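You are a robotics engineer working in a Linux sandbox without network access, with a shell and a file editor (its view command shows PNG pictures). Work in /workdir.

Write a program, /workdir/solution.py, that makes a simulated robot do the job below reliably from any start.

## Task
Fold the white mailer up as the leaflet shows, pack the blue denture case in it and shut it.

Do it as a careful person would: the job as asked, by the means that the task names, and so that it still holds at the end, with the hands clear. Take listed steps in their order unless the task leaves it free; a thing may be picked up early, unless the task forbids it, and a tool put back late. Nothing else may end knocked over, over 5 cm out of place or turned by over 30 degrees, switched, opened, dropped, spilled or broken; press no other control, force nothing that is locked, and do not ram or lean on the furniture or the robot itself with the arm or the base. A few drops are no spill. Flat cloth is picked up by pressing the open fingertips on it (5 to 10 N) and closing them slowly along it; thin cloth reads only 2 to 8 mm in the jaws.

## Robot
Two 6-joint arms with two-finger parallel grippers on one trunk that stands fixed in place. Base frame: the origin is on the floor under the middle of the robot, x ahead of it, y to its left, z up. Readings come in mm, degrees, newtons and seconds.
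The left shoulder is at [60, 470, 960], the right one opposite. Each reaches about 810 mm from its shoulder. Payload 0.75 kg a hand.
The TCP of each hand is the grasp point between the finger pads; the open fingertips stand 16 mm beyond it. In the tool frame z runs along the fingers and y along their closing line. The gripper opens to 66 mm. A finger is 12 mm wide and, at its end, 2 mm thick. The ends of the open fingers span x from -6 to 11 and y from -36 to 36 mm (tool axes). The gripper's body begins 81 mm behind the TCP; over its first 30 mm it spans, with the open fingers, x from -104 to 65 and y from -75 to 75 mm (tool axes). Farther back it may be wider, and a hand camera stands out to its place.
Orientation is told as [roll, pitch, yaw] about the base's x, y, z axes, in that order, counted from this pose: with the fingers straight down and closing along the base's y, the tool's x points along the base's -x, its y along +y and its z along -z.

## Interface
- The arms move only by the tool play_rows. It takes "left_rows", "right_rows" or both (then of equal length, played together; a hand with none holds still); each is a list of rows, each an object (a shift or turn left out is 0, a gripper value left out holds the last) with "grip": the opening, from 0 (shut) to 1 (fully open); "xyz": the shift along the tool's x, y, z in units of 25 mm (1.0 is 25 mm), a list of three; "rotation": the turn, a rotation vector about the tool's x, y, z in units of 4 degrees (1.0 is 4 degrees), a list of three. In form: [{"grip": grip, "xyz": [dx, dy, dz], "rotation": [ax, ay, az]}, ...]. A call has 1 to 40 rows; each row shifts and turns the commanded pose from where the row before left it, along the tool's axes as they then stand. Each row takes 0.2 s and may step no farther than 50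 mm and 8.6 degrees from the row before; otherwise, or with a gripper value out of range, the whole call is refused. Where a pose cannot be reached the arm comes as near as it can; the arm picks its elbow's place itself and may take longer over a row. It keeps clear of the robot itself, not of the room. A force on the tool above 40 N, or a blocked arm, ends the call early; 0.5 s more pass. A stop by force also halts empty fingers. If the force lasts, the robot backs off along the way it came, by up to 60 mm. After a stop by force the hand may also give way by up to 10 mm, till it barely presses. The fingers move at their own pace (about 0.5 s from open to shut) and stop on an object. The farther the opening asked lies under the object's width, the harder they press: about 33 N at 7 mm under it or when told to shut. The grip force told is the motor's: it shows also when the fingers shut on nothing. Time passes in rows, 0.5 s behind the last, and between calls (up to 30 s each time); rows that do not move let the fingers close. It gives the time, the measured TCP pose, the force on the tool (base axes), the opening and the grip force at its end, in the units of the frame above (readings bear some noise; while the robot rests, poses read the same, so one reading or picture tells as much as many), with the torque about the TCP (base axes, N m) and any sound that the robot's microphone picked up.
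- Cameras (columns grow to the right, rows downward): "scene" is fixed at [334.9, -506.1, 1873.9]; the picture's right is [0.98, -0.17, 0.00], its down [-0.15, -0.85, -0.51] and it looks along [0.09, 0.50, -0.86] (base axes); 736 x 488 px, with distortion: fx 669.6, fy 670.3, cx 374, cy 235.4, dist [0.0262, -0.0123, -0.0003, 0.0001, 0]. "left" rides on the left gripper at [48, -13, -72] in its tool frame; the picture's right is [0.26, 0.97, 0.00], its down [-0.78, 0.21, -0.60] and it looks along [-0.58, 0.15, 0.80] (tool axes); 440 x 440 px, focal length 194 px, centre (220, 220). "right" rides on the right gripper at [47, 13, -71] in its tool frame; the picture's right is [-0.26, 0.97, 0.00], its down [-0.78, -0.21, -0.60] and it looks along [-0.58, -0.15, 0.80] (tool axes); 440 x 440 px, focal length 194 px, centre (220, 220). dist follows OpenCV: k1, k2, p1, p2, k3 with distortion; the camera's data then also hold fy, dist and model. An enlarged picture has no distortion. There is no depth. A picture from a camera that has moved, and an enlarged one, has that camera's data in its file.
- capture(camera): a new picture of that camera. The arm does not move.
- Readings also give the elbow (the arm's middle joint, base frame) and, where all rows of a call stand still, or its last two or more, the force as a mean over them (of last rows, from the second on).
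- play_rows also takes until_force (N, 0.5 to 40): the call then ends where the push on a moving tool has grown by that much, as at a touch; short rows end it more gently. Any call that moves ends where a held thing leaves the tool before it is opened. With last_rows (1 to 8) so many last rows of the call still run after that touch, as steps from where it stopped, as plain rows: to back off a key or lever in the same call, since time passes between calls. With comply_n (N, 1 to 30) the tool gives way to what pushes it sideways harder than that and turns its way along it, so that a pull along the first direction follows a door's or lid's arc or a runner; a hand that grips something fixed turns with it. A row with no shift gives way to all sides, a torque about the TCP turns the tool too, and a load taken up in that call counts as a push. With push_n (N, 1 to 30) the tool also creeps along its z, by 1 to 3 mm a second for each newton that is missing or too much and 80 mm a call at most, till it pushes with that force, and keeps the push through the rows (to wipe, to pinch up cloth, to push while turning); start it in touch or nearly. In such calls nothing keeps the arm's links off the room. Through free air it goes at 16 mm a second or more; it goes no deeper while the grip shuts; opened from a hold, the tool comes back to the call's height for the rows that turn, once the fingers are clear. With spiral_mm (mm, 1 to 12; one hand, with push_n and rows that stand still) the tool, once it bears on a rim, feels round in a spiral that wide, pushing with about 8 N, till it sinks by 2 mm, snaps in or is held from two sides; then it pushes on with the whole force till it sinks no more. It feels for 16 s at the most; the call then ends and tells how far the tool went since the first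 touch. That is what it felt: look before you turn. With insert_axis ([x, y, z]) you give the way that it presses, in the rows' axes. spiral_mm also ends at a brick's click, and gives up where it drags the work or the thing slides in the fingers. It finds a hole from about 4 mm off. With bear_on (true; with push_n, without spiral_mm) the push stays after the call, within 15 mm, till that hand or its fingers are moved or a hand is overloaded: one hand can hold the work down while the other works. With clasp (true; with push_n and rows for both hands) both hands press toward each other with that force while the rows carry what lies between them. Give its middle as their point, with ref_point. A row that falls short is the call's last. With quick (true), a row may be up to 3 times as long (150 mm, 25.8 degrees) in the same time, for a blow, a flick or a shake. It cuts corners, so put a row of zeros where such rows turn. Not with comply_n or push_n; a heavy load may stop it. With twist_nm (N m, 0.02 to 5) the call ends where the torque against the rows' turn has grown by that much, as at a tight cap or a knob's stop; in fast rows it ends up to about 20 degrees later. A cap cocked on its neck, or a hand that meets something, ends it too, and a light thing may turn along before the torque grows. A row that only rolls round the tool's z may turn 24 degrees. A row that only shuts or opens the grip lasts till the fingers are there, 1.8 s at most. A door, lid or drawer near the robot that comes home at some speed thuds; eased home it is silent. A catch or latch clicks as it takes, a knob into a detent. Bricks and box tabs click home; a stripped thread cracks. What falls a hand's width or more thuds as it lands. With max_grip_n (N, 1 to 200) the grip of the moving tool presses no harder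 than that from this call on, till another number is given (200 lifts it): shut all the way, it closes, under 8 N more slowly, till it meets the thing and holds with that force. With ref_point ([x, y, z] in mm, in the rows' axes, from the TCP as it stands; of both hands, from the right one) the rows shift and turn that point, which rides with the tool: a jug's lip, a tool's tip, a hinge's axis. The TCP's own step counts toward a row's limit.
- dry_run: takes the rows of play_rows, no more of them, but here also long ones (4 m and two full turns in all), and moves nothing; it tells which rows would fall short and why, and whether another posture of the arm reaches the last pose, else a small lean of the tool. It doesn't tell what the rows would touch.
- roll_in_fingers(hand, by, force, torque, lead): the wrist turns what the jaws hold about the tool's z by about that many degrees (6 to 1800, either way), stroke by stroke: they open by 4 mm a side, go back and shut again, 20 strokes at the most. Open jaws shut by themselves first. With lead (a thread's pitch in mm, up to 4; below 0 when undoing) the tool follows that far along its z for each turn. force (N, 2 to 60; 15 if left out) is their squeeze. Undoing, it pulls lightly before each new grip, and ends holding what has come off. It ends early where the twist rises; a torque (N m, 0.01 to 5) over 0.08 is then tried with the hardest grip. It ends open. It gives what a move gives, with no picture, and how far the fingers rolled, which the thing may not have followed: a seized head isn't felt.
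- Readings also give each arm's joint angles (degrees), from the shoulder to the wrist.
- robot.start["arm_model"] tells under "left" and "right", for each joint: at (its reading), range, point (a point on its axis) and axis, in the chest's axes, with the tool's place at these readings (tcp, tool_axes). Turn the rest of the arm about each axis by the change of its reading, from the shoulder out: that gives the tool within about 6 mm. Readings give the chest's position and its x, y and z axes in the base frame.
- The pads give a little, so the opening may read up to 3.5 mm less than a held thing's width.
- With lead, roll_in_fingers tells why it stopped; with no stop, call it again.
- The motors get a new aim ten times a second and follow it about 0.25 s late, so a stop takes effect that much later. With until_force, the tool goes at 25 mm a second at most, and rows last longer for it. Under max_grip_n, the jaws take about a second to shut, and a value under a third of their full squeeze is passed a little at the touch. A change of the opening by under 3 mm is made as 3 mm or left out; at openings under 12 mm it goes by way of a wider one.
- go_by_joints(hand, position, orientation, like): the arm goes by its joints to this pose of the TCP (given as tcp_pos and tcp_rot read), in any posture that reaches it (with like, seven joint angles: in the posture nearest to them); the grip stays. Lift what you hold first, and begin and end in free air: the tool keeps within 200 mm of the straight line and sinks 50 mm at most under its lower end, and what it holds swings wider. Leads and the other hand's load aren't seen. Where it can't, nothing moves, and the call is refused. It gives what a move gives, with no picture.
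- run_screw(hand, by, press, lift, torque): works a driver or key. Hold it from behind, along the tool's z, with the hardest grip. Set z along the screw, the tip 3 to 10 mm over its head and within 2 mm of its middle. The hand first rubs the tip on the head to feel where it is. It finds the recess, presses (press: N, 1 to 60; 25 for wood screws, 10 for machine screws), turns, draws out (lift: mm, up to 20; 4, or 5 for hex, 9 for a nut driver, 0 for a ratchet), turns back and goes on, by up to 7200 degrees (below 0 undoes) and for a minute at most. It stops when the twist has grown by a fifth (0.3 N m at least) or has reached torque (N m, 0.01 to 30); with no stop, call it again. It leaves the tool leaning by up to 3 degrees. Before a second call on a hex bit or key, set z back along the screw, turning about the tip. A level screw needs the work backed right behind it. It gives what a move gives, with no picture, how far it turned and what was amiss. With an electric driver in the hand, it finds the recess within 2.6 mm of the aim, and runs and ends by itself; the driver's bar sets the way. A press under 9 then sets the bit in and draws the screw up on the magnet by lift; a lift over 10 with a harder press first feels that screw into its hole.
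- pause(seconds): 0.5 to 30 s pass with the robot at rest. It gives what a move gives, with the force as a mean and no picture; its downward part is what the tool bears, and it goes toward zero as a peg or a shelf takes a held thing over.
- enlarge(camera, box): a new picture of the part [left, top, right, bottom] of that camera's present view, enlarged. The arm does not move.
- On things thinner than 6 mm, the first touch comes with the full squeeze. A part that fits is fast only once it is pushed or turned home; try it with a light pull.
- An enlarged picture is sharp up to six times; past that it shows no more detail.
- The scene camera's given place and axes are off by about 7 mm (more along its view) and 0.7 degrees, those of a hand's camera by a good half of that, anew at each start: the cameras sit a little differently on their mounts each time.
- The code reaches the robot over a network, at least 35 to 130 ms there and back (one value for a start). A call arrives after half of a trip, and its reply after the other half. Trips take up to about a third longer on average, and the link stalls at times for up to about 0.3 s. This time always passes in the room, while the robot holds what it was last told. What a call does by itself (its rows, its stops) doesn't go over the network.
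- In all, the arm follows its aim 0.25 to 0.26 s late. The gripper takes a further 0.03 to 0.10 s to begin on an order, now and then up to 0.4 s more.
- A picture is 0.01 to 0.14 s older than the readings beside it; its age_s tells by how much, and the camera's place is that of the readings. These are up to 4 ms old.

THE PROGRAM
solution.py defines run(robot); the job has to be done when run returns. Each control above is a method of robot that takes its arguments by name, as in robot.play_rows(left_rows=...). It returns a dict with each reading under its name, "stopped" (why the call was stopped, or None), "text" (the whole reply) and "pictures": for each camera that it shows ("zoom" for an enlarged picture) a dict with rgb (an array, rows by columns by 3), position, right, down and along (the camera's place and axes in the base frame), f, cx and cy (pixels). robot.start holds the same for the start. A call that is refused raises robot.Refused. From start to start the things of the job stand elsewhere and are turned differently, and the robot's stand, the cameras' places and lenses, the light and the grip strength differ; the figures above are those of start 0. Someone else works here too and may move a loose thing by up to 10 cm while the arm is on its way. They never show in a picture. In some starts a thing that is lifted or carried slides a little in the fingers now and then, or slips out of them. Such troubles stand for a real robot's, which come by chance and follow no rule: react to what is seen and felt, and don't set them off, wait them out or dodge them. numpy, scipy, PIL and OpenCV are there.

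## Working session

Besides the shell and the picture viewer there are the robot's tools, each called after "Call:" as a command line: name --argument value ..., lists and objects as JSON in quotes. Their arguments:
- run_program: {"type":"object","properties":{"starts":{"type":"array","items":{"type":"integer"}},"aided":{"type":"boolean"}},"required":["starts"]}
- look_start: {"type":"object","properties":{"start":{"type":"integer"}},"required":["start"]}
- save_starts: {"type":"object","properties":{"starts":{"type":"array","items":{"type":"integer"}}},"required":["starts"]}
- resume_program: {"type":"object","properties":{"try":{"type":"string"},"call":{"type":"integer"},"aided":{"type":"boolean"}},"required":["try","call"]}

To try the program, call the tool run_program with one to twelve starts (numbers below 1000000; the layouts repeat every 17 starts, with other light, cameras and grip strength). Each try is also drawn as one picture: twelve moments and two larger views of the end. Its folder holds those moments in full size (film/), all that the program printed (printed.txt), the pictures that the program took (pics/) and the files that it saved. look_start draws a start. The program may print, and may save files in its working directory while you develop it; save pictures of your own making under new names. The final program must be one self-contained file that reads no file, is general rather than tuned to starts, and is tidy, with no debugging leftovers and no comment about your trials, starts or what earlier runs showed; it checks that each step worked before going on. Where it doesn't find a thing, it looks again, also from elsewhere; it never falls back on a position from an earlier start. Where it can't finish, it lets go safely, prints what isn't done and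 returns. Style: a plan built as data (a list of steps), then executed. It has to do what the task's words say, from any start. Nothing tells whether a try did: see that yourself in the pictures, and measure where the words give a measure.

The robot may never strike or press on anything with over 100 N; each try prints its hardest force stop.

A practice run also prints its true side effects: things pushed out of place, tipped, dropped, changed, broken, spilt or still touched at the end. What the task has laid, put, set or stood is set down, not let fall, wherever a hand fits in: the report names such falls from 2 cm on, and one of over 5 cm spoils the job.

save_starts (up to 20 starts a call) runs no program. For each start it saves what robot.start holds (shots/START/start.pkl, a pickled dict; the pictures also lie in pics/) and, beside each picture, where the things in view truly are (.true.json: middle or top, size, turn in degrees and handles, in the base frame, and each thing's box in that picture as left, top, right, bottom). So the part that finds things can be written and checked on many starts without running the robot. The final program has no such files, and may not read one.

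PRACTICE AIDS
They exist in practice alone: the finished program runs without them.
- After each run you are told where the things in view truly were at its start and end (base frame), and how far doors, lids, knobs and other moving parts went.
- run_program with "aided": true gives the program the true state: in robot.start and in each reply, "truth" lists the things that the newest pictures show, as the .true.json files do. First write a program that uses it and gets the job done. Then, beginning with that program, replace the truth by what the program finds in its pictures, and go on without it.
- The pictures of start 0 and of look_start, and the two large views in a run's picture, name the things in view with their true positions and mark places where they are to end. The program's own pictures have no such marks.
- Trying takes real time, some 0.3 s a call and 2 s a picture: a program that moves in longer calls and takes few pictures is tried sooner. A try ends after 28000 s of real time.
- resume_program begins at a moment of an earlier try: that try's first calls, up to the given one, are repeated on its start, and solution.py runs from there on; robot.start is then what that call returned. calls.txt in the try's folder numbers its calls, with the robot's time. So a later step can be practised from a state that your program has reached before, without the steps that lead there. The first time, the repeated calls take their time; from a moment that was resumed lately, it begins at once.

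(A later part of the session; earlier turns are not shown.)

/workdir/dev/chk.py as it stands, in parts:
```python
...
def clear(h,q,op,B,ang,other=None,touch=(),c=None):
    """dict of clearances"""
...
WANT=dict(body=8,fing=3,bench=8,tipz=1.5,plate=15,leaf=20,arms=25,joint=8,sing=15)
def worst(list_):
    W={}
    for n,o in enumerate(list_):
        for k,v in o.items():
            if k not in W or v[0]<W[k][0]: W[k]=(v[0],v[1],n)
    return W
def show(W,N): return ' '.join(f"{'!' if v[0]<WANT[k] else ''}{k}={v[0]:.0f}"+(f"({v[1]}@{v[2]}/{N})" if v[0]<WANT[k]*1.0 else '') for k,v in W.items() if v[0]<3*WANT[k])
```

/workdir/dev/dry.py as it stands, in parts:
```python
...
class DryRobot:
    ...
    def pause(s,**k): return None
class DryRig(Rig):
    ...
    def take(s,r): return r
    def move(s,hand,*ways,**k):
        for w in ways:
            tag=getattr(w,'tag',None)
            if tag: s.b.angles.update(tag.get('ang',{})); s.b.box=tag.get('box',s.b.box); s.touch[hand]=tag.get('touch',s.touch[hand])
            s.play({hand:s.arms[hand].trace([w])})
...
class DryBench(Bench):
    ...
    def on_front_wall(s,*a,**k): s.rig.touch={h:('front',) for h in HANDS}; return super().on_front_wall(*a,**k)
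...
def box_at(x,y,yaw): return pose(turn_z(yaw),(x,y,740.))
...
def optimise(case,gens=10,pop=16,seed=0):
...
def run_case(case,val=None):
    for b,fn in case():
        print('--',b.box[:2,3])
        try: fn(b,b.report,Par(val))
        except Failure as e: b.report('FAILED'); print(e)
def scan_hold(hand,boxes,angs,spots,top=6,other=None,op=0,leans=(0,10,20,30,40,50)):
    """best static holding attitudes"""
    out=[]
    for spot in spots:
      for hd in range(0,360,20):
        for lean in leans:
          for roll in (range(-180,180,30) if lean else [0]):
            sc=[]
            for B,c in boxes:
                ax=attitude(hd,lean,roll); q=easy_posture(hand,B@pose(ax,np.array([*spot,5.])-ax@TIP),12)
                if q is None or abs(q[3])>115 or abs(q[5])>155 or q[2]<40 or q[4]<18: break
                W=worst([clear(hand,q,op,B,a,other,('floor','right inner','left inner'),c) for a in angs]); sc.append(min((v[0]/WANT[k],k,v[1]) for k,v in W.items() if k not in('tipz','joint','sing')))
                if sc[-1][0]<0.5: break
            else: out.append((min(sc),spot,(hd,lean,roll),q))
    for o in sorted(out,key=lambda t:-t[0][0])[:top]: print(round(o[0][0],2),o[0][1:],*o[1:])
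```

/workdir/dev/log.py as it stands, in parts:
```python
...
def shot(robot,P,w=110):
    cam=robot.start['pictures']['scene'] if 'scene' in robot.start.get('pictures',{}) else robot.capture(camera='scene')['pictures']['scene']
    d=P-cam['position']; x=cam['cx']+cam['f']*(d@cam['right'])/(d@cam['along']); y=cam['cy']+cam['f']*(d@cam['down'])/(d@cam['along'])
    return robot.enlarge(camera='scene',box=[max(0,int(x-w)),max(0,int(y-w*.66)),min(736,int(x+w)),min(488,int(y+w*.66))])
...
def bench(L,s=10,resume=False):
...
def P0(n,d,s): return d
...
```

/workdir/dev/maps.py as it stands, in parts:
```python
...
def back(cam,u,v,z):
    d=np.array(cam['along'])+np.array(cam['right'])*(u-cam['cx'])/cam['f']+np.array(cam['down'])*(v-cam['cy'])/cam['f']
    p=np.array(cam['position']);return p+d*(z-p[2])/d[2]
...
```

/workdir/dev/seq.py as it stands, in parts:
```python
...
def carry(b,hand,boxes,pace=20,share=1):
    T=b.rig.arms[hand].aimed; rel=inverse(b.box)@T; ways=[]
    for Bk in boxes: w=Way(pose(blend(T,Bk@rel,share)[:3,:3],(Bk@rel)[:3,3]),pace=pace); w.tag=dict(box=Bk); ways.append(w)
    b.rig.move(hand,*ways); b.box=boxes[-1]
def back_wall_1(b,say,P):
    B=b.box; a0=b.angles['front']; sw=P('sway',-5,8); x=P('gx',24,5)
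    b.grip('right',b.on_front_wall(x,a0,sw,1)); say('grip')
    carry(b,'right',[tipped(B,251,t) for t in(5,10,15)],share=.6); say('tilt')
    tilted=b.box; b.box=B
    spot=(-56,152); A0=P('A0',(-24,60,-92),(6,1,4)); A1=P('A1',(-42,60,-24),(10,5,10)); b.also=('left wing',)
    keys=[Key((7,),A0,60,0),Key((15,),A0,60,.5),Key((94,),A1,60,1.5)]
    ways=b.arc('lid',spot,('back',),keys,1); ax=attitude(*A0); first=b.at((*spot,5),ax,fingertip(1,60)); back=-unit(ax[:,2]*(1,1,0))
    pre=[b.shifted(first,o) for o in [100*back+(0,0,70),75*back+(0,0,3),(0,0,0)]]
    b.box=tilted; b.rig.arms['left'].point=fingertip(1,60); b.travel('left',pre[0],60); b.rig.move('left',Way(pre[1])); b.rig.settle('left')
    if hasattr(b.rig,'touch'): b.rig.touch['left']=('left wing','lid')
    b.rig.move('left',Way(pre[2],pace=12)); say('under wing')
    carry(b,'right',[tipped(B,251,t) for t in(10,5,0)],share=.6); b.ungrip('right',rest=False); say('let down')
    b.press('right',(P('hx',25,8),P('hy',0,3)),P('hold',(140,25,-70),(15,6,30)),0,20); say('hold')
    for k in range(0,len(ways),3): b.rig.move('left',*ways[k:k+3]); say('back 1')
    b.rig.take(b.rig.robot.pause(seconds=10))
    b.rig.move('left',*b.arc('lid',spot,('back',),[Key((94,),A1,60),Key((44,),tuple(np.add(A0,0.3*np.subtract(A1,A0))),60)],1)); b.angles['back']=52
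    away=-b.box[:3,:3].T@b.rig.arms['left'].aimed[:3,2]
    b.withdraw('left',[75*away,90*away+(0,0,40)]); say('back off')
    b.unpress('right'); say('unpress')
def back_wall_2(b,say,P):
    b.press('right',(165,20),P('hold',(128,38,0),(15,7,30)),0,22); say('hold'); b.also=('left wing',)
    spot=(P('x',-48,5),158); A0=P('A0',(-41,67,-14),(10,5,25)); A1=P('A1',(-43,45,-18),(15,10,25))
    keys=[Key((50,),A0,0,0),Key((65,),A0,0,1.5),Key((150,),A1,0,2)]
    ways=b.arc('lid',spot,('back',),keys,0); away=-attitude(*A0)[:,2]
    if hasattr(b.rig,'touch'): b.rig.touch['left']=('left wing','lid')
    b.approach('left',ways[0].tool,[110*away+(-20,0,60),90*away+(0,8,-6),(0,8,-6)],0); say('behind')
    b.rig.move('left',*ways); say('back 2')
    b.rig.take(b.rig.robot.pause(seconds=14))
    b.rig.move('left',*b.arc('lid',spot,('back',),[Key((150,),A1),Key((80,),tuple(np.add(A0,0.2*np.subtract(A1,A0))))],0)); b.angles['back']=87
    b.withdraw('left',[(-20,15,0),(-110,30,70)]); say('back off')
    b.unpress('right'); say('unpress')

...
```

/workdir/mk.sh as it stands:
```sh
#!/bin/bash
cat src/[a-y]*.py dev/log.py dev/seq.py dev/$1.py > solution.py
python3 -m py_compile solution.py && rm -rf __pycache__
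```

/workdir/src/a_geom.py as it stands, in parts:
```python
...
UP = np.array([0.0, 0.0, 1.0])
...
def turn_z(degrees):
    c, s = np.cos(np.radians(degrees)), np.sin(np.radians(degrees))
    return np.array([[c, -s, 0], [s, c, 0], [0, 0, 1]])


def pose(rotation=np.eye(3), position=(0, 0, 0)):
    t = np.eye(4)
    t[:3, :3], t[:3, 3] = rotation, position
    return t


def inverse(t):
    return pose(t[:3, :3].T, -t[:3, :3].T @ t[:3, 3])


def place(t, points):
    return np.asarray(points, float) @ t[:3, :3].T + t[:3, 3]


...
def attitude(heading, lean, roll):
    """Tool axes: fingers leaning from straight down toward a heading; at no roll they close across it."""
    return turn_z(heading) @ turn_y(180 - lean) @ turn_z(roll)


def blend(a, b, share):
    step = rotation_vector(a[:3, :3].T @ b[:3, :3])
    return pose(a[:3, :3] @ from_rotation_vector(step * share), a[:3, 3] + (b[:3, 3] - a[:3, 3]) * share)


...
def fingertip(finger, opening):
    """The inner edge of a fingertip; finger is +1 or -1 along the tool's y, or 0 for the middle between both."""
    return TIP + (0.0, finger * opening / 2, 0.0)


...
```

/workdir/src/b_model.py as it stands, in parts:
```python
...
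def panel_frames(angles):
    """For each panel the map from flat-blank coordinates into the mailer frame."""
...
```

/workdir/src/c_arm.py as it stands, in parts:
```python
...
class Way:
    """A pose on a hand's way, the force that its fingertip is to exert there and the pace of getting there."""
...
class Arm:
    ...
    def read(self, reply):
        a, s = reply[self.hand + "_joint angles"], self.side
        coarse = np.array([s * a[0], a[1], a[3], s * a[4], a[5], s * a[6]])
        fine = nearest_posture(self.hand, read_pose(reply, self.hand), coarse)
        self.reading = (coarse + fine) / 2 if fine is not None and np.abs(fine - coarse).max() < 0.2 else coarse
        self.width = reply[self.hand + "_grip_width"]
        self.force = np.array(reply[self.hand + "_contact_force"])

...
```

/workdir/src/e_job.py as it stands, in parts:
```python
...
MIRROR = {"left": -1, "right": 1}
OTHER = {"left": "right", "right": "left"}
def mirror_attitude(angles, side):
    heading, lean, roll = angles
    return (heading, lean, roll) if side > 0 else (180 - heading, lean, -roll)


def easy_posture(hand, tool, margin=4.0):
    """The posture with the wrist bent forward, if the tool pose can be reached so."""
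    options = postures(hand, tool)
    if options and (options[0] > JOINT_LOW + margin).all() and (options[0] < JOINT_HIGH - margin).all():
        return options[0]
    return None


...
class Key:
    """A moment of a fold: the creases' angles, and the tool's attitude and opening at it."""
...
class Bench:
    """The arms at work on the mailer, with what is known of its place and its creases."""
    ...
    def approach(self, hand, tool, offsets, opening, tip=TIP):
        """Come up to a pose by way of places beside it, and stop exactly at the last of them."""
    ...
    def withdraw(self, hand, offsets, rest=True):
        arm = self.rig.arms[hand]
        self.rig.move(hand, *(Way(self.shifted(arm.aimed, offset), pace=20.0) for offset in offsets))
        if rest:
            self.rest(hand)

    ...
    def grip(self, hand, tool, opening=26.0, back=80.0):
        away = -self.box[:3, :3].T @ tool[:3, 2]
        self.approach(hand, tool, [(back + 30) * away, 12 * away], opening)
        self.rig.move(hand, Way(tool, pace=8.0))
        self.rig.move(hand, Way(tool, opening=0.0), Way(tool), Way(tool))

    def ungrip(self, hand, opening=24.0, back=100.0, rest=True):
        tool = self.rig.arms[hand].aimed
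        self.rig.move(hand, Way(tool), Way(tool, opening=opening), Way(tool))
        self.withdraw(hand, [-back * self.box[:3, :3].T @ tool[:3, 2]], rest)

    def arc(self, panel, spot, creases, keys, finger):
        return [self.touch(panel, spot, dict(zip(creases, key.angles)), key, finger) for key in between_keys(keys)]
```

```bash
cd /workdir && sed -i 's/if sc\[-1\]\[0\]<0.5: break/if sc[-1][0]<-0.6: break/' dev/dry.py && cat > dev/d1.py <<'E'
exec(open('/workdir/dev/dry.py').read()); exec(open('/workdir/dev/seq.py').read())
EB=[(box_at(X,c+99-X,yaw),c) for c,X,yaw in((215,350,-45),(345,395,-42))]
for a in (98,90,80):
  print(a); scan_hold('right',EB,[dict(front=83,back=a)],[(x,y) for x in(20,45,65) for y in(-20,-8,5)],6)
E
python3 dev/d1.py
```

```text
98
0.41 ('body', 'box/right wing') (65, 5) (140, 40, 60) [ 40.  56.  67.  50.  45. -31.]
0.25 ('body', 'rail/right wing') (65, 5) (140, 40, 150) [40. 56. 68. 51. 45. 58.]
0.02 ('body', 'rail/lid') (20, -8) (100, 20, -90) [ 55.  52.  68.   1.  40. -93.]
0.01 ('body', 'rail/lid') (65, -8) (140, 20, 90) [45. 57. 57. 19. 55. 28.]
0.01 ('body', 'rail/right wing') (45, 5) (120, 30, 120) [48. 52. 72. 28. 33. 69.]
0.01 ('body', 'rail/right wing') (65, 5) (120, 30, -60) [  46.   52.   72.   29.   33. -113.]
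90
1.42 ('body', 'rail/right wing') (65, 5) (120, 30, 120) [45. 52. 72. 29. 34. 66.]
1.27 ('body', 'rail/right wing') (45, -8) (120, 20, -60) [ 50.  53.  66.  13.  44. -96.]
1.27 ('body', 'rail/right wing') (65, -8) (120, 20, -60) [ 48.  53.  66.  14.  44. -99.]
1.25 ('body', 'rail/right wing') (45, -8) (120, 20, 120) [49. 53. 66. 14. 44. 83.]
1.23 ('body', 'rail/lid') (65, 5) (140, 30, 90) [43. 57. 60. 33. 49. 16.]
1.23 ('body', 'rail/lid') (20, -8) (120, 20, -60) [ 53.  53.  65.  12.  44. -93.]
80
1.93 ('fing', 'f-1/front') (45, -8) (120, 20, 120) [49. 53. 66. 14. 44. 83.]
1.93 ('fing', 'f+1/front') (45, -8) (120, 20, -60) [ 50.  53.  66.  13.  44. -96.]
1.9 ('fing', 'f+1/front') (45, -8) (60, 20, -120) [ 58.  55.  62. -17.  48. -70.]
1.89 ('body', 'rail/lid') (20, 5) (100, 20, 90) [55. 55. 62.  2. 43. 85.]
1.89 ('body', 'rail/lid') (20, 5) (80, 20, -120) [ 58.  55.  61.  -9.  45. -94.]
1.89 ('fing', 'f-1/right front ear') (65, -8) (140, 20, 150) [45. 57. 59. 20. 54. 87.]
```

```bash
cd /workdir && python3 - <<'E'
s=open('dev/seq.py').read()
s=s.replace("Key((94,)","Key((86,)").replace("Key((44,),tuple(np.add(A0,0.3*","Key((40,),tuple(np.add(A0,0.4*").replace("(-42,60,-24)","(-42,60,-30)").replace("b.angles['back']=52","b.angles['back']=47")
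s=s.replace("(P('hx',25,8),P('hy',0,3)),P('hold',(140,25,-70),(15,6,30))","(P('hx',45,8),P('hy',-2,3)),P('hold',(120,23,120),(15,6,30))").replace("keys=[Key((50,),A0,0,0),Key((65,)","keys=[Key((44,),A0,0,0),Key((60,)")
open('dev/seq.py','w').write(s)
E
cat > dev/d1.py <<'E'
exec(open('/workdir/dev/dry.py').read()); exec(open('/workdir/dev/seq.py').read())
def edge(fn,**ang): return lambda:[(DryBench(box_at(X,c+99-X,yaw),c,**ang),fn) for c,X,yaw in((215,350,-45),(345,395,-42))]
run_case(edge(back_wall_1,front=83)); run_case(edge(back_wall_2,front=83,back=47))
E
python3 dev/d1.py | grep -E '!|FAIL|cost|--'
cat > dev/e11.py <<'E'
def main(L):
    b,look,say=bench(L,resume=True); look()
    def say2(n):
        say(n)
        if n in('under wing','behind','back 2'): shot(L,b.box[:3,3],130)
        if n=='let down': look()
    back_wall_1(b,say2,P0); look(); say('back1 done')
    back_wall_2(b,say2,P0); look(); say('back2 done')
E
./mk.sh e11
```

```text
-- [350. -36.]
-- [395.  49.]
-- [350. -36.]
-- [395.  49.]
```

Call:
resume_program --try "024_start10" --call 40 --aided true

```text
start 10: the program ran to its end; ended at 192 s after 60 calls; force stops 0; side effects: none; picture: runs/027_start10/film.png
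truly, at the start (base frame, mm): white mailer middle [429.0, 57.0, 741.0], turned -40.0 degrees; blue denture case middle [570.0, -127.0, 754.0], turned 92.0 degrees; white mailer inside top [431.0, 60.0, 743.0], turned -40.0 degrees; white mailer left back ear middle [404.0, 178.0, 741.0], turned to 0.0 degrees (shut 90.0, open 0.0); white mailer left wall top middle [325.0, 144.0, 741.0], turned to 0.0 degrees (shut 90.0, open 0.0); white mailer left outer wall middle [348.0, 125.0, 741.0], turned to -0.0 degrees (shut 90.0, open 0.0); white mailer left inner wall middle [303.0, 163.0, 741.0], turned to 0.0 degrees (shut 90.0, open 0.0); white mailer left lid wing middle [463.0, 231.0, 741.0], turned to 0.0 degrees (shut 90.0, open 0.0); white mailer back wall middle [479.0, 117.0, 741.0], turned to -0.0 degrees (shut 90.0, open 0.0); white mailer left front ear middle [305.0, 61.0, 741.0], turned to -0.0 degrees (shut 90.0, open 0.0); white mailer lid middle [528.0, 175.0, 741.0], turned to -0.0 degrees (shut 90.0, open 0.0); white mailer front wall middle [379.0, -2.0, 741.0], turned to 0.0 degrees (shut 90.0, open 0.0); white mailer tuck flap middle [575.0, 231.0, 741.0], turned to -0.0 degrees (shut 90.0, open 0.0); white mailer right front ear middle [454.0, -64.0, 741.0], turned to -0.0 degrees (shut 90.0, open 0.0); white mailer right back ear middle [552.0, 53.0, 741.0], turned to 0.0 degrees (shut 90.0, open 0.0); white mailer right lid wing middle [594.0, 120.0, 741.0], turned to 0.0 degrees (shut 90.0, open 0.0)
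truly, at the end (base frame, mm): white mailer middle [366.0, 23.0, 742.0], turned -38.0 degrees; blue denture case middle [570.0, -129.0, 754.0], turned 94.0 degrees; white mailer inside top [368.0, 26.0, 743.0], turned -38.0 degrees; white mailer left lid wing middle [332.0, 119.0, 845.0], turned to 1.5 degrees (shut 90.0, open 0.0); white mailer tuck flap middle [397.0, 62.0, 916.0], turned to 0.0 degrees (shut 90.0, open 0.0); white mailer lid middle [400.0, 66.0, 844.0], turned to 10.5 degrees (shut 90.0, open 0.0); white mailer left back ear middle [324.0, 127.0, 766.0], turned to -1.2 degrees (shut 90.0, open 0.0); leaflet middle [621.0, 400.0, 873.0], turned -53.0 degrees; white mailer left inner wall middle [237.0, 125.0, 742.0], turned to -0.0 degrees (shut 90.0, open 0.0); white mailer left wall top middle [260.0, 107.0, 742.0], turned to 0.1 degrees (shut 90.0, open 0.0); white mailer right front ear middle [407.0, -81.0, 766.0], turned to -1.0 degrees (shut 90.0, open 0.0); white mailer back wall middle [400.0, 66.0, 768.0], turned to 83.1 degrees (shut 90.0, open 0.0); white mailer left outer wall middle [283.0, 88.0, 742.0], turned to 0.0 degrees (shut 90.0, open 0.0); white mailer right lid wing middle [467.0, 12.0, 845.0], turned to 0.0 degrees (shut 90.0, open 0.0); white mailer left front ear middle [255.0, 40.0, 766.0], turned to -1.0 degrees (shut 90.0, open 0.0); white mailer front wall middle [331.0, -21.0, 767.0], turned to 80.3 degrees (shut 90.0, open 0.0)
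truly, parts that move: white mailer left back ear turns from 90 (shut) to 0 (open) degrees: 0 at the start, -8.2 to 0.1 on the way, -1.2 at the end; white mailer left wall top turns from 90 (shut) to 0 (open) degrees: 0 at the start, 0 to 0.1 on the way, 0.1 at the end; white mailer left outer wall turns from 90 (shut) to 0 (open) degrees: -0 at the start, -0 to 0.1 on the way, 0 at the end; white mailer left inner wall turns from 90 (shut) to 0 (open) degrees: 0 at the start, 0 to 0 on the way, -0 at the end; white mailer left lid wing turns from 90 (shut) to 0 (open) degrees: 0 at the start, 0 to 14 on the way, 1.5 at the end; white mailer back wall turns from 90 (shut) to 0 (open) degrees: -0 at the start, -0 to 87.2 on the way, 83.1 at the end; white mailer left front ear turns from 90 (shut) to 0 (open) degrees: -0 at the start, -1 to -0 on the way, -1 at the end; white mailer lid turns from 90 (shut) to 0 (open) degrees: -0 at the start, -0 to 25.4 on the way, 10.5 at the end
.0] y-39.0 t0 fw=81 lfe=-1 rfe=-1
[11] tilt t=88 r:e[-1.6 -1.5 -2.2] F[-0.2 -6.  -2.2] [368.0, 30.0, 805.0] y-38.0 t15 fw=75 lfe=-1 rfe=-1
[17] under wing t=98 l:e[-1.6  1.5  1.2] F[-2.1 -0.8  1.5] r:e[ 2.4 -1.  -1.5] F[-0.3 -4.  -0.7] [372.0, 28.0, 807.0] y-38.0 t12 bw=1 fw=78 lfe=-1 llw=2 rfe=-1
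[21] let down t=102 l:e[-0.9  0.5  0.5] F[-1.7  0.1  1. ] r:e[ 0.8 -1.2  0.4] F[-0.3  1.8 -2.6] [364.0, 19.0, 748.0] y-39.0 t6 bw=1 fw=81 lfe=-1 llw=2 rfe=-1
[28] hold t=108 l:e[-0.3  0.6  0.7] F[-1.2  0.3  0.4] r:e[-0.  -2.3 -1.1] F[-2.1 -3.1 26.6] [364.0, 20.0, 741.0] y-39.0 t0 bw=9 fw=81 lfe=-1 llw=10 lid=4 rbe=1 rfe=-1 row=1
[29] back 1 t=110 l:e[-3.5 -2.  -1.8] F[ 2.   0.9 -6.4] r:e[ 0.2 -2.4 -1.1] F[-2.1 -3.9 27.1] [365.0, 20.0, 741.0] y-39.0 t0 bw=19 fw=81 lfe=-1 llw=14 lid=7 rbe=1 rfe=-1 row=1
[30] back 1 t=112 l:e[-2.2  0.   0.4] F[ 2.8  1.6 -4.8] r:e[ 0.3 -2.4 -1.2] F[-2.  -3.  25.2] [365.0, 20.0, 741.0] y-39.0 t0 bw=48 fw=81 lfe=-1 llw=3 lid=7 rbe=1 rfe=-1 row=1
[31] back 1 t=113 l:e[-2.4 -3.   0.6] F[-0.3  1.4 -2.8] r:e[-0.1 -2.6 -1.3] F[-0.9 -2.4 24.8] [365.0, 20.0, 741.0] y-39.0 t0 bw=77 fw=81 lfe=-1 llw=3 lid=7 rbe=1 rfe=-1 row=1
[32] back 1 t=114 l:e[-3.6 -3.6  1.3] F[-1.8  2.   1.7] r:e[-0.1 -2.6 -1.3] F[-1.  -2.9 24.7] [365.0, 20.0, 741.0] y-39.0 t0 bw=86 fw=81 lfe=-1 llw=3 lid=7 rbe=1 rfe=-1 row=1
[36] back off t=134 r:e[-0.3 -2.5 -1.2] F[-0.7 -2.1 25. ] [365.0, 20.0, 741.0] y-39.0 t0 bw=46 fw=81 lfe=-1 llw=3 lid=1 rbe=1 rfe=-1 row=1
[38] unpress t=138 [365.0, 22.0, 741.0] y-39.0 t0 bw=46 fw=81 lfe=-1 llw=3 lid=1 rbe=1 rfe=-1 row=1
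[39] back1 done t=138 [365.0, 22.0, 741.0] y-39.0 t0 bw=46 fw=81 lfe=-1 llw=3 lid=1 rbe=1 rfe=-1 row=1
[45] hold t=147 r:e[ 0.8 -4.  -0.8] F[-4.3  0.3 33.7] [365.0, 22.0, 742.0] y-39.0 t0 bw=46 fw=81 lfe=-1 llw=3 lid=1 rbe=1 rfe=-1
[50] behind t=155 l:e[-0.6 -1.2  0.4] F[ 1.4  0.3 -3.5] r:e[ 0.8 -4.  -0.9] F[-2.8  0.2 30.7] [365.0, 22.0, 742.0] y-39.0 t0 bw=46 fw=81 lfe=-1 llw=3 lid=1 rbe=1 rfe=-1
[52] back 2 t=161 l:e[-2.8  1.  -2.2] F[-4.6  4.5  4.9] r:e[ 0.8 -4.1 -0.9] F[-3.9  0.2 30.2] [365.0, 22.0, 741.0] y-39.0 t0 bw=46 fw=81 lbe=-4 lfe=-1 llw=3 lid=25 rbe=-4 rfe=-1
[57] back off t=186 r:e[ 1.  -4.2 -1.1] F[-2.1  0.6 31.8] [365.0, 22.0, 742.0] y-39.0 t0 bw=83 fw=80 lbe=-1 lfe=-1 llw=2 lid=11 rbe=-1 rfe=-1
[59] unpress t=192 [366.0, 23.0, 742.0] y-38.0 t0 bw=83 fw=80 lbe=-1 lfe=-1 llw=2 lid=10 rbe=-1 rfe=-1
[60] back2 done t=192 [366.0, 23.0, 742.0] y-38.0 t0 bw=83 fw=80 lbe=-1 lfe=-1 llw=2 lid=10 rbe=-1 rfe=-1
```

```bash
cd /workdir && sed -i 's/Key((150,),A1,0,2)\]/Key((145,),A1,0,2)]/; s/\[Key((150,),A1),Key((80,)/[Key((145,),A1),Key((76,)/' dev/seq.py && cat >> dev/seq.py <<'E'
WORK=pose(turn_z(-80),(390,65,740.))
def side_name(s): return 'right' if s>0 else 'left'
def hold_wall(b,hand,P,x=38,push=10):
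    s=MIRROR[hand]; a=b.angles['front']
    b.grip(hand,b.on_front_wall(s*P('gx',x,5),a,-s*P('sway',28,6),-s))
def bear(b,hand,push): b.rig.move(hand,Way(b.rig.arms[hand].aimed,-push*UP))
def to_work(b,say,P):
    hold_wall(b,'left',P); say('grip'); B=b.box; up=pose(position=(0,0,1.5))
    carry(b,'left',[up@blend(B,WORK,k/5) for k in range(6)]+[WORK]); say('carried')
def lerp(a,b,t): return tuple(np.add(a,t*np.subtract(b,a)))
def mx(v,s): return np.array([s*v[0],*v[1:]],float)
def back_ear(b,say,P,s=1):
    h=side_name(s); n=h+' back ear'; spot=(s*111,P('bz',73,3)); m=lambda A:mirror_attitude(A,s)
    A0,A1,A2=P('B0',(190,55,0),(8,5,20)),P('B1',(170,52,0),(10,6,20)),P('B2',(140,45,0),(12,8,25))
    keys=[Key((-4,),m(A0)),Key((12,),m(A0),0,1),Key((85,),m(A1),0,1.5),Key((152,),m(A2),0,2)]
    ways=b.arc(n,spot,(n,),keys,0)
    b.approach(h,ways[0].tool,[mx((60,15,90),s),mx((30,8,15),s),(0,4,0)],0); say('at ear')
    b.rig.move(h,*ways); say('ear over')
    b.rig.take(b.rig.robot.pause(seconds=8))
    b.rig.move(h,*b.arc(n,spot,(n,),[Key((152,),m(A2)),Key((85,),m(A1)),Key((76,),m(A1))],0)); b.angles[n]=86
    b.withdraw(h,[mx((20,0,15),s),mx((50,-10,70),s)],rest=False); say('ear off')
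def front_ear(b,say,P,s=1):
    h=side_name(s); n=h+' front ear'; spot=(s*109,-P('fz',80,3)); m=lambda A:mirror_attitude(A,s)
    A0,A1,A2=P('F0',(140,40,0),(8,5,20)),P('F1',(170,35,0),(10,6,20)),P('F2',(190,25,0),(12,8,25))
    keys=[Key((-4,),m(A0)),Key((12,),m(A0),0,1),Key((85,),m(A1),0,1.5),Key((152,),m(A2),0,2)]
    ways=b.arc(n,spot,(n,),keys,0)
    b.approach(h,ways[0].tool,[mx((30,-15,70),s),(0,-4,0)],0); say('at ear')
    b.rig.move(h,*ways); say('ear over')
    b.rig.take(b.rig.robot.pause(seconds=8))
    b.rig.move(h,*b.arc(n,spot,(n,),[Key((152,),m(A2)),Key((85,),m(A1)),Key((76,),m(A1))],0)); b.angles[n]=86
    b.withdraw(h,[mx((20,0,15),s),mx((40,-10,70),s)]); say('ear off')
def ears(b,say,P):
    hold_wall(b,'left',P); bear(b,'left',10); say('grip')
    back_ear(b,say,P,1); front_ear(b,say,P,1); b.ungrip('left'); say('ungrip')
    hold_wall(b,'right',P); bear(b,'right',10); say('grip')
    back_ear(b,say,P,-1); front_ear(b,say,P,-1); b.ungrip('right'); say('ungrip')
E
cat > dev/d1.py <<'E'
exec(open('/workdir/dev/dry.py').read()); exec(open('/workdir/dev/seq.py').read())
def edge(fn,**ang): return lambda:[(DryBench(box_at(X,c+99-X,yaw),c,**ang),fn) for c,X,yaw in((215,350,-45),(345,395,-42))]
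def work(fn,**ang): return lambda:[(DryBench(WORK,None,**ang),fn)]
run_case(edge(to_work,front=81,back=83,lid=5))
optimise(work(ears,front=81,back=83,lid=5),14,20)
E
python3 dev/d1.py
```

```text
-- [350. -36.]
grip           l !plate=-7(@16/21) sing=37 !fing=2(f-1/left front ear@18/21) | q [-74.  43.  84.  35.  37. -53.]
carried        l !fing=2(f-1/left front ear@10/12) !plate=-6(@0/12) !sing=8(@9/12) | q [-52.  27. 118. -40.   9.  68.]
-- [395.  49.]
grip           l plate=28 sing=28 !fing=2(f+1/left front ear@16/19) | q [-66.  35. 100.  43.  28. -57.]
carried        l !fing=2(f-1/left front ear@8/12) plate=31 !sing=7(@8/12) | q [-52.  27. 118. -40.   9.  68.]
cost 44.09 -> 5.78 {'gx': 27, 'sway': 28, 'bz': 77, 'B0': [181, 50, 0], 'B1': [165, 44, 6], 'B2': [161, 43, 62], 'fz': 86, 'F0': [133, 21, 3], 'F1': [174, 34, -6], 'F2': [189, 44, -8]}
-- [390.  65.]
grip           l !sing=9(@18/19) | q [-53.  28. 116. -33.   9.  61.]
at ear         r joint=13 fing=5 | q [  32.   57.   67.   62.   55. -108.]
ear over       r !body=4(box/tuck@18/28) fing=5 arms=50 joint=14 sing=28 | q [ 45.  48.  81.  61.  28. -24.]
ear off        r !body=4(box/tuck@9/24) fing=5 arms=50 joint=22 sing=28 | q [ 36.  30.  99.  62.  37. -91.]
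at ear         r fing=5 !arms=25(box@17/18) sing=25 | q [ 57.  32. 102.  -3.  25.  10.]
ear over       r !body=4(rail/right wing@17/20) !arms=14(box@8/20) joint=24 sing=23 | q [  44.   46.   83.   60.   47. -115.]
ear off        r !body=4(rail/right wing@2/28) !arms=17(box@6/28) joint=24 sing=35 | q [ 25. -22. 112.   0.  75.   0.]
ungrip         l !sing=9(@2/17) | q [-25. -22. 112.   0.  75.   0.]
grip           r sing=28 | q [ 56.  42.  87.  29.  28. -69.]
at ear         l leaf=28 sing=43 fing=5 | q [-19.  37. 113. -89.  43. 140.]
ear over       l !body=4(box/tuck@18/28) fing=5 leaf=41 arms=50 sing=18 | q [ -38.   32.  117. -119.   18.   76.]
ear off        l !body=4(box/tuck@9/24) fing=5 arms=50 sing=18 | q [-27.  11. 134. -93.  25. 117.]
at ear         l fing=5 plate=19 !arms=25(box@26/27) sing=17 | q [-57.  19. 127.  30.  17. -54.]
ear over       l !body=4(rail/left wing@17/20) plate=23 !arms=14(box@8/20) !sing=7(@6/20) | q [-37.  30. 119. -89.  33. 140.]
ear off        l !body=4(rail/left wing@2/29) !arms=17(box@6/29) sing=19 | q [-25. -22. 112.   0.  75.  -0.]
ungrip         r sing=28 | q [ 25. -22. 112.   0.  75.   0.]
```

```bash
cd /workdir && cat >> dev/dry.py <<'E'
GRID=[(hd,ln,ro) for ln in(0,10,20,30,40,50,60,70,80,90) for hd in(range(0,360,15) if ln else [180]) for ro in range(-180,180,20)]
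GR=np.array([attitude(*g) for g in GRID])
def pen(W,q): return sum(max(0,(WANT[k]*1.5-v[0])/max(WANT[k],6))**2*(0 if k=='tipz' and v[0]>1 else 1) for k,v in W.items())+(max(0,abs(q[3])-110)/25)**2+(max(0,abs(q[5])-140)/20)**2
def _state_cost(k):
    fn=_FN; C=np.full(len(GRID),1e3); Q=np.zeros((len(GRID),2,6))
    for i,g in enumerate(GRID):
        tot=0
        for j,s in enumerate(_SIDES):
            r=fn(k,mirror_attitude(g,s),s)
            if r is None: break
            h,tool,op,B,ang,other,touch,extra=r; q=easy_posture(h,tool,8)
            if q is None or q[4]<10 or extra>6: break
            tot+=pen(clear(h,q,op,B,ang,other,touch,None),q)+extra; Q[i,j]=q
            if tot>25: break
        else: C[i]=tot/len(_SIDES)
    return C,Q
def dp(fn,n,sides=(1,-1),w=1.0):
    import multiprocessing as mp
    global _FN,_SIDES; _FN,_SIDES=fn,sides
    with mp.Pool(2) as pool: R=pool.map(_state_cost,range(n))
    idx=[np.flatnonzero(C<999) for C,_ in R]
    if min(map(len,idx))==0: print('infeasible',[len(i) for i in idx]); return
    V=R[0][0][idx[0]]; back=[]
    for k in range(1,n):
        a,b=idx[k-1],idx[k]; ang=np.degrees(np.arccos(np.clip((np.einsum('aij,bij->ab',GR[a],GR[b])-1)/2,-1,1)))
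        dq=np.abs(R[k-1][1][a][:,None]-R[k][1][b][None]).max((2,3)); M=V[:,None]+w*(ang/40)**2+(np.maximum(dq-60,0)/30)**2
        back.append(M.argmin(0)); V=M.min(0)+R[k][0][b]
    i=V.argmin(); tot=V[i]; path=[i]
    for bk in back[::-1]: i=bk[i]; path.append(i)
    path=[idx[k][i] for k,i in enumerate(path[::-1])]
    print('dp',round(tot,1),[(GRID[i],round(R[k][0][i],1)) for k,i in enumerate(path)],'best each',[round(C.min(),1) for C,_ in R])
    return [GRID[i] for i in path]
def fold_fn(B,base,panel,spot,states,holder,finger=0,ops=None,flank=4,also=()):
    """panel/creases named with {s}; holder(s,b)->(q,op)"""
    def fn(k,att,s):
        h=side_name(s); b=Bench(None); b.box=B; b.angles.update({a.format(s=h,o=OTHER[h]):v for a,v in {**base,**states[k]}.items()})
        op=ops[k] if ops else 0; f=finger*s; sp=(s*spot[0],spot[1]); pn=panel.format(s=h)
        try: w=b.touch(pn,sp,{},Key((),att,op),f)
        except ValueError: return None
        depth=-place(inverse(B@panel_frames(b.angles)[pn])@w.tool,fingertip(f,op))[2]
        return h,w.tool,op,B,b.angles,holder(s,b),(pn,)+tuple(a.format(s=h) for a in also),(max(0,depth-flank)/6)**2
    return fn
E
cat > dev/d1.py <<'E'
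exec(open('/workdir/dev/dry.py').read()); exec(open('/workdir/dev/seq.py').read())
base=dict(front=81,back=83,lid=4)
b=Bench(None); b.box=WORK; b.angles.update(base)
for roll in(1,-1):
  for sway in(0,10,20,30):
    for s in(1,-1):
        h=side_name(s); q=easy_posture(h,b.on_front_wall(s*30,81,-s*sway,-s*roll))
        print(roll,sway,h,q,show(worst([clear(h,q,26,WORK,b.angles,None,('front',))]),1) if q is not None else '')
def holder(s,b,cache={}):
    if s not in cache: cache[s]=(easy_posture(side_name(-s),b.on_front_wall(-s*30,81,s*15,-s)),0)
    return cache[s]
import time;t=time.time()
dp(fold_fn(WORK,base,'{s} back ear',(111,76),[{'{s} back ear':a} for a in(-4,40,85,120,152)],holder),5); print(time.time()-t)
dp(fold_fn(WORK,{**base,'{s} back ear':86},'{s} front ear',(109,-80),[{'{s} front ear':a} for a in(-4,40,85,120,152)],holder,flank=8),5)
dp(fold_fn(WORK,{**base},'{s} front ear',(109,-80),[{'{s} front ear':a} for a in(-4,40,85,120,152)],holder,flank=8),5)
E
export OMP_NUM_THREADS=1 OPENBLAS_NUM_THREADS=1; python3 dev/d1.py
```

```text
1 0 right [ 63.  53.  60.  -8.  62. -33.] joint=17
1 0 left [-59.  36.  92.  11.  49.  14.] 
1 10 right [ 61.  47.  72.  -1.  48. -39.] joint=23
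1 10 left [-57.  32. 102.   8.  34.  18.] sing=34
1 20 right [ 58.  43.  82.  12.  35. -52.] sing=35
1 20 left [-55.  29. 110.  -2.  19.  29.] sing=19
1 30 right [ 55.  41.  89.  35.  27. -76.] sing=27
1 30 left [-52.  27. 118. -55.   8.  84.] !sing=8(@0/1)
-1 0 right [ 63.  51.  62.  -8.  61. 147.] joint=19
-1 0 left [ -59.   35.   94.   11.   48. -166.] joint=9
-1 10 right [ 60.  46.  74.  -1.  47. 140.] 
-1 10 left [ -57.   31.  104.    8.   33. -162.] joint=13 sing=33
-1 20 right [ 58.  43.  83.  12.  34. 127.] sing=34
-1 20 left [ -54.   28.  112.   -3.   18. -150.] sing=18
-1 30 right [ 55.  41.  90.  37.  26. 102.] sing=26
-1 30 left [-52.  27. 119. -64.   8. -88.] !sing=8(@0/1)
dp 2.6 [((195, 40, 20), np.float64(0.3)), ((195, 50, 40), np.float64(0.0)), ((180, 50, 40), np.float64(0.0)), ((165, 50, 40), np.float64(0.4)), ((180, 60, 60), np.float64(1.1))] best each [np.float64(0.3), np.float64(0.0), np.float64(0.0), np.float64(0.2), np.float64(0.7)]
18.917783498764038
dp 0.4 [((180, 40, -180), np.float64(0.2)), ((180, 40, -180), np.float64(0.0)), ((180, 40, -180), np.float64(0.0)), ((180, 40, -180), np.float64(0.3)), ((180, 40, -180), np.float64(0.0))] best each [np.float64(0.1), np.float64(0.0), np.float64(0.0), np.float64(0.0), np.float64(0.0)]
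dp 0.4 [((180, 40, -180), np.float64(0.2)), ((180, 40, -180), np.float64(0.0)), ((180, 40, -180), np.float64(0.0)), ((180, 40, -180), np.float64(0.3)), ((180, 40, -180), np.float64(0.0))] best each [np.float64(0.1), np.float64(0.0), np.float64(0.0), np.float64(0.0), np.float64(0.0)]
```

```bash
cd /workdir && python3 - <<'E'
s=open('dev/seq.py').read()
s=s.replace("b.on_front_wall(s*P('gx',x,5),a,-s*P('sway',28,6),-s)","b.on_front_wall(s*P('gx',x,5),a,-s*P('sway',15,3),s)").replace("def hold_wall(b,hand,P,x=38","def hold_wall(b,hand,P,x=30")
s=s.replace("hold_wall(b,'left',P); say('grip'); B=b.box","hold_wall(b,'right',P); say('grip'); B=b.box").replace("carry(b,'left',[up@","carry(b,'right',[up@")
s=s.replace("P('bz',73,3)","P('bz',76,3)").replace("P('B0',(190,55,0),(8,5,20)),P('B1',(170,52,0),(10,6,20)),P('B2',(140,45,0),(12,8,25))","P('B0',(195,45,28),(5,3,8)),P('B1',(180,50,40),(5,3,8)),P('B2',(172,56,55),(5,3,8))")
s=s.replace("P('F0',(140,40,0),(8,5,20)),P('F1',(170,35,0),(10,6,20)),P('F2',(190,25,0),(12,8,25))","P('F0',(172,40,180),(5,3,8)),P('F1',(180,40,180),(5,3,8)),P('F2',(186,40,180),(5,3,8))")
s=s.replace("[mx((20,0,15),s),mx((50,-10,70),s)],rest=False)","[mx((20,0,15),s),mx((70,-10,90),s)])")
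a=s.index("def ears(")
s=s[:a]+'''def ears(b,say,P):
    hold_wall(b,'right',P); bear(b,'right',10); say('grip')
    back_ear(b,say,P,-1); front_ear(b,say,P,-1); b.ungrip('right'); say('ungrip')
    hold_wall(b,'left',P); bear(b,'left',10); say('grip')
    back_ear(b,say,P,1); front_ear(b,say,P,1); b.ungrip('left'); say('ungrip')
'''
open('dev/seq.py','w').write(s)
E
cat > dev/d1.py <<'E'
exec(open('/workdir/dev/dry.py').read()); exec(open('/workdir/dev/seq.py').read())
def edge(fn,**ang): return lambda:[(DryBench(box_at(X,c+99-X,yaw),c,**ang),fn) for c,X,yaw in((215,350,-45),(345,395,-42))]
def work(fn,**ang): return lambda:[(DryBench(WORK,None,**ang),fn)]
run_case(edge(to_work,front=81,back=83,lid=5))
run_case(work(ears,front=81,back=83,lid=5))
E
python3 dev/d1.py
cat > dev/e12.py <<'E'
def main(L):
    b,look,say=bench(L,resume=True); look()
    def say2(n):
        say(n)
        if n in('ear over',): shot(L,b.box[:3,3],130); say('   ')
    to_work(b,say,P0); b.ungrip('right'); look(); say('at work')
    for s in(-1,1):
        h=side_name(-s); hold_wall(b,h,P0); bear(b,h,10); look(); say('grip')
        back_ear(b,say2,P0,s); look(); front_ear(b,say2,P0,s); b.ungrip(h); look(); say('ears done')
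E
./mk.sh e12; tail -2 runs/027_start10/calls.txt
```

```text
-- [350. -36.]
grip           r sing=39 | q [ 47.  32. 102.  24.  39.  73.]
carried        r fing=4 sing=37 | q [ 59.  44.  79.   5.  40. 135.]
-- [395.  49.]
grip           r joint=23 | q [49. 47. 72. 19. 53. 79.]
carried        r fing=9 joint=23 sing=40 | q [ 59.  44.  79.   5.  40. 135.]
-- [390.  65.]
grip           r sing=40 | q [ 59.  44.  79.   5.  40. 135.]
at ear         l leaf=22 fing=6 | q [-19.  39. 104. -67.  48. 100.]
ear over       l !body=3(box/left wing@17/20) !fing=1(f+1/left wing@19/20) bench=21 leaf=35 arms=57 sing=39 | q [ -31.   37.  118. -122.   40.  100.]
ear off        l !body=3(box/left wing@2/30) !fing=1(f+1/left wing@0/30) bench=21 arms=57 sing=39 | q [-25. -22. 112.   0.  75.   0.]
at ear         l plate=16 sing=20 fing=5 | q [ -42.   22.  139. -132.   25.  -21.]
ear over       l !body=4(rail/left wing@14/20) fing=8 plate=20 arms=36 sing=25 | q [-39.  29. 119. -87.  28. -54.]
ear off        l !body=4(rail/left wing@5/34) fing=8 arms=36 sing=27 | q [-25. -22. 112.   0.  75.   0.]
ungrip         r sing=40 | q [ 25. -22. 112.   0.  75.   0.]
grip           l joint=17 sing=26 | q [ -56.   29.  108.    4.   26. -158.]
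at ear         r !joint=6(q2@16/17) fing=6 | q [ 32.  64.  50.  49.  69. -75.]
ear over       r !body=3(box/right wing@17/20) !fing=1(f-1/right wing@19/20) bench=21 arms=57 !joint=7(q2@0/20) sing=41 | q [ 40.  53.  80.  85.  41. -63.]
ear off        r !body=3(box/right wing@2/28) !fing=1(f-1/right wing@0/28) bench=21 arms=57 joint=17 sing=41 | q [ 25. -22. 112.   0.  75.   0.]
at ear         r sing=29 fing=5 | q [ 44.  34. 110.  79.  29.  63.]
ear over       r !body=4(rail/right wing@14/20) fing=8 arms=36 sing=29 | q [45. 46. 84. 55. 43. 80.]
ear off        r !body=4(rail/right wing@5/32) fing=8 arms=36 sing=40 | q [ 25. -22. 112.   0.  75.   0.]
ungrip         l joint=17 sing=26 | q [-25. -22. 112.   0.  75.   0.]
99 191.5 s play_rows
100 191.6 s capture
```

```bash
cd /workdir; ls; ls src dev; wc -l src/*.py dev/*.py; cat mk.sh
```

```text
dev
dump.py
geo.py
mk.sh
pics
rect.py
runs
shots
solution.py
src
start0
dev:
cal1.pkl
cal1.py
cal2.py
cal3.py
cal4.py
chk.py
d1.py
dry.py
e1.py
e10.py
e11.py
e12.py
e2.py
e3.py
e4.py
e5.py
e6.py
e7.py
e8.py
e9.py
edge0.py
k1.py
lib0.py
log.py
maps.py
mont.py
seq.py
sil.py
v1.py

src:
a_geom.py
b_model.py
c_arm.py
e_job.py
  187 src/a_geom.py
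   93 src/b_model.py
  163 src/c_arm.py
  122 src/e_job.py
   26 dev/cal1.py
   27 dev/cal2.py
   27 dev/cal3.py
   19 dev/cal4.py
   51 dev/chk.py
    5 dev/d1.py
  137 dev/dry.py
   27 dev/e1.py
   32 dev/e10.py
    8 dev/e11.py
    9 dev/e12.py
   25 dev/e2.py
   15 dev/e3.py
   27 dev/e4.py
   37 dev/e5.py
   22 dev/e6.py
   22 dev/e7.py
   28 dev/e8.py
   27 dev/e9.py
   16 dev/edge0.py
   13 dev/k1.py
  108 dev/lib0.py
   69 dev/log.py
   33 dev/maps.py
   15 dev/mont.py
   98 dev/seq.py
   19 dev/sil.py
   59 dev/v1.py
 1566 total
#!/bin/bash
cat src/[a-y]*.py dev/log.py dev/seq.py dev/$1.py > solution.py
python3 -m py_compile solution.py && rm -rf __pycache__
```

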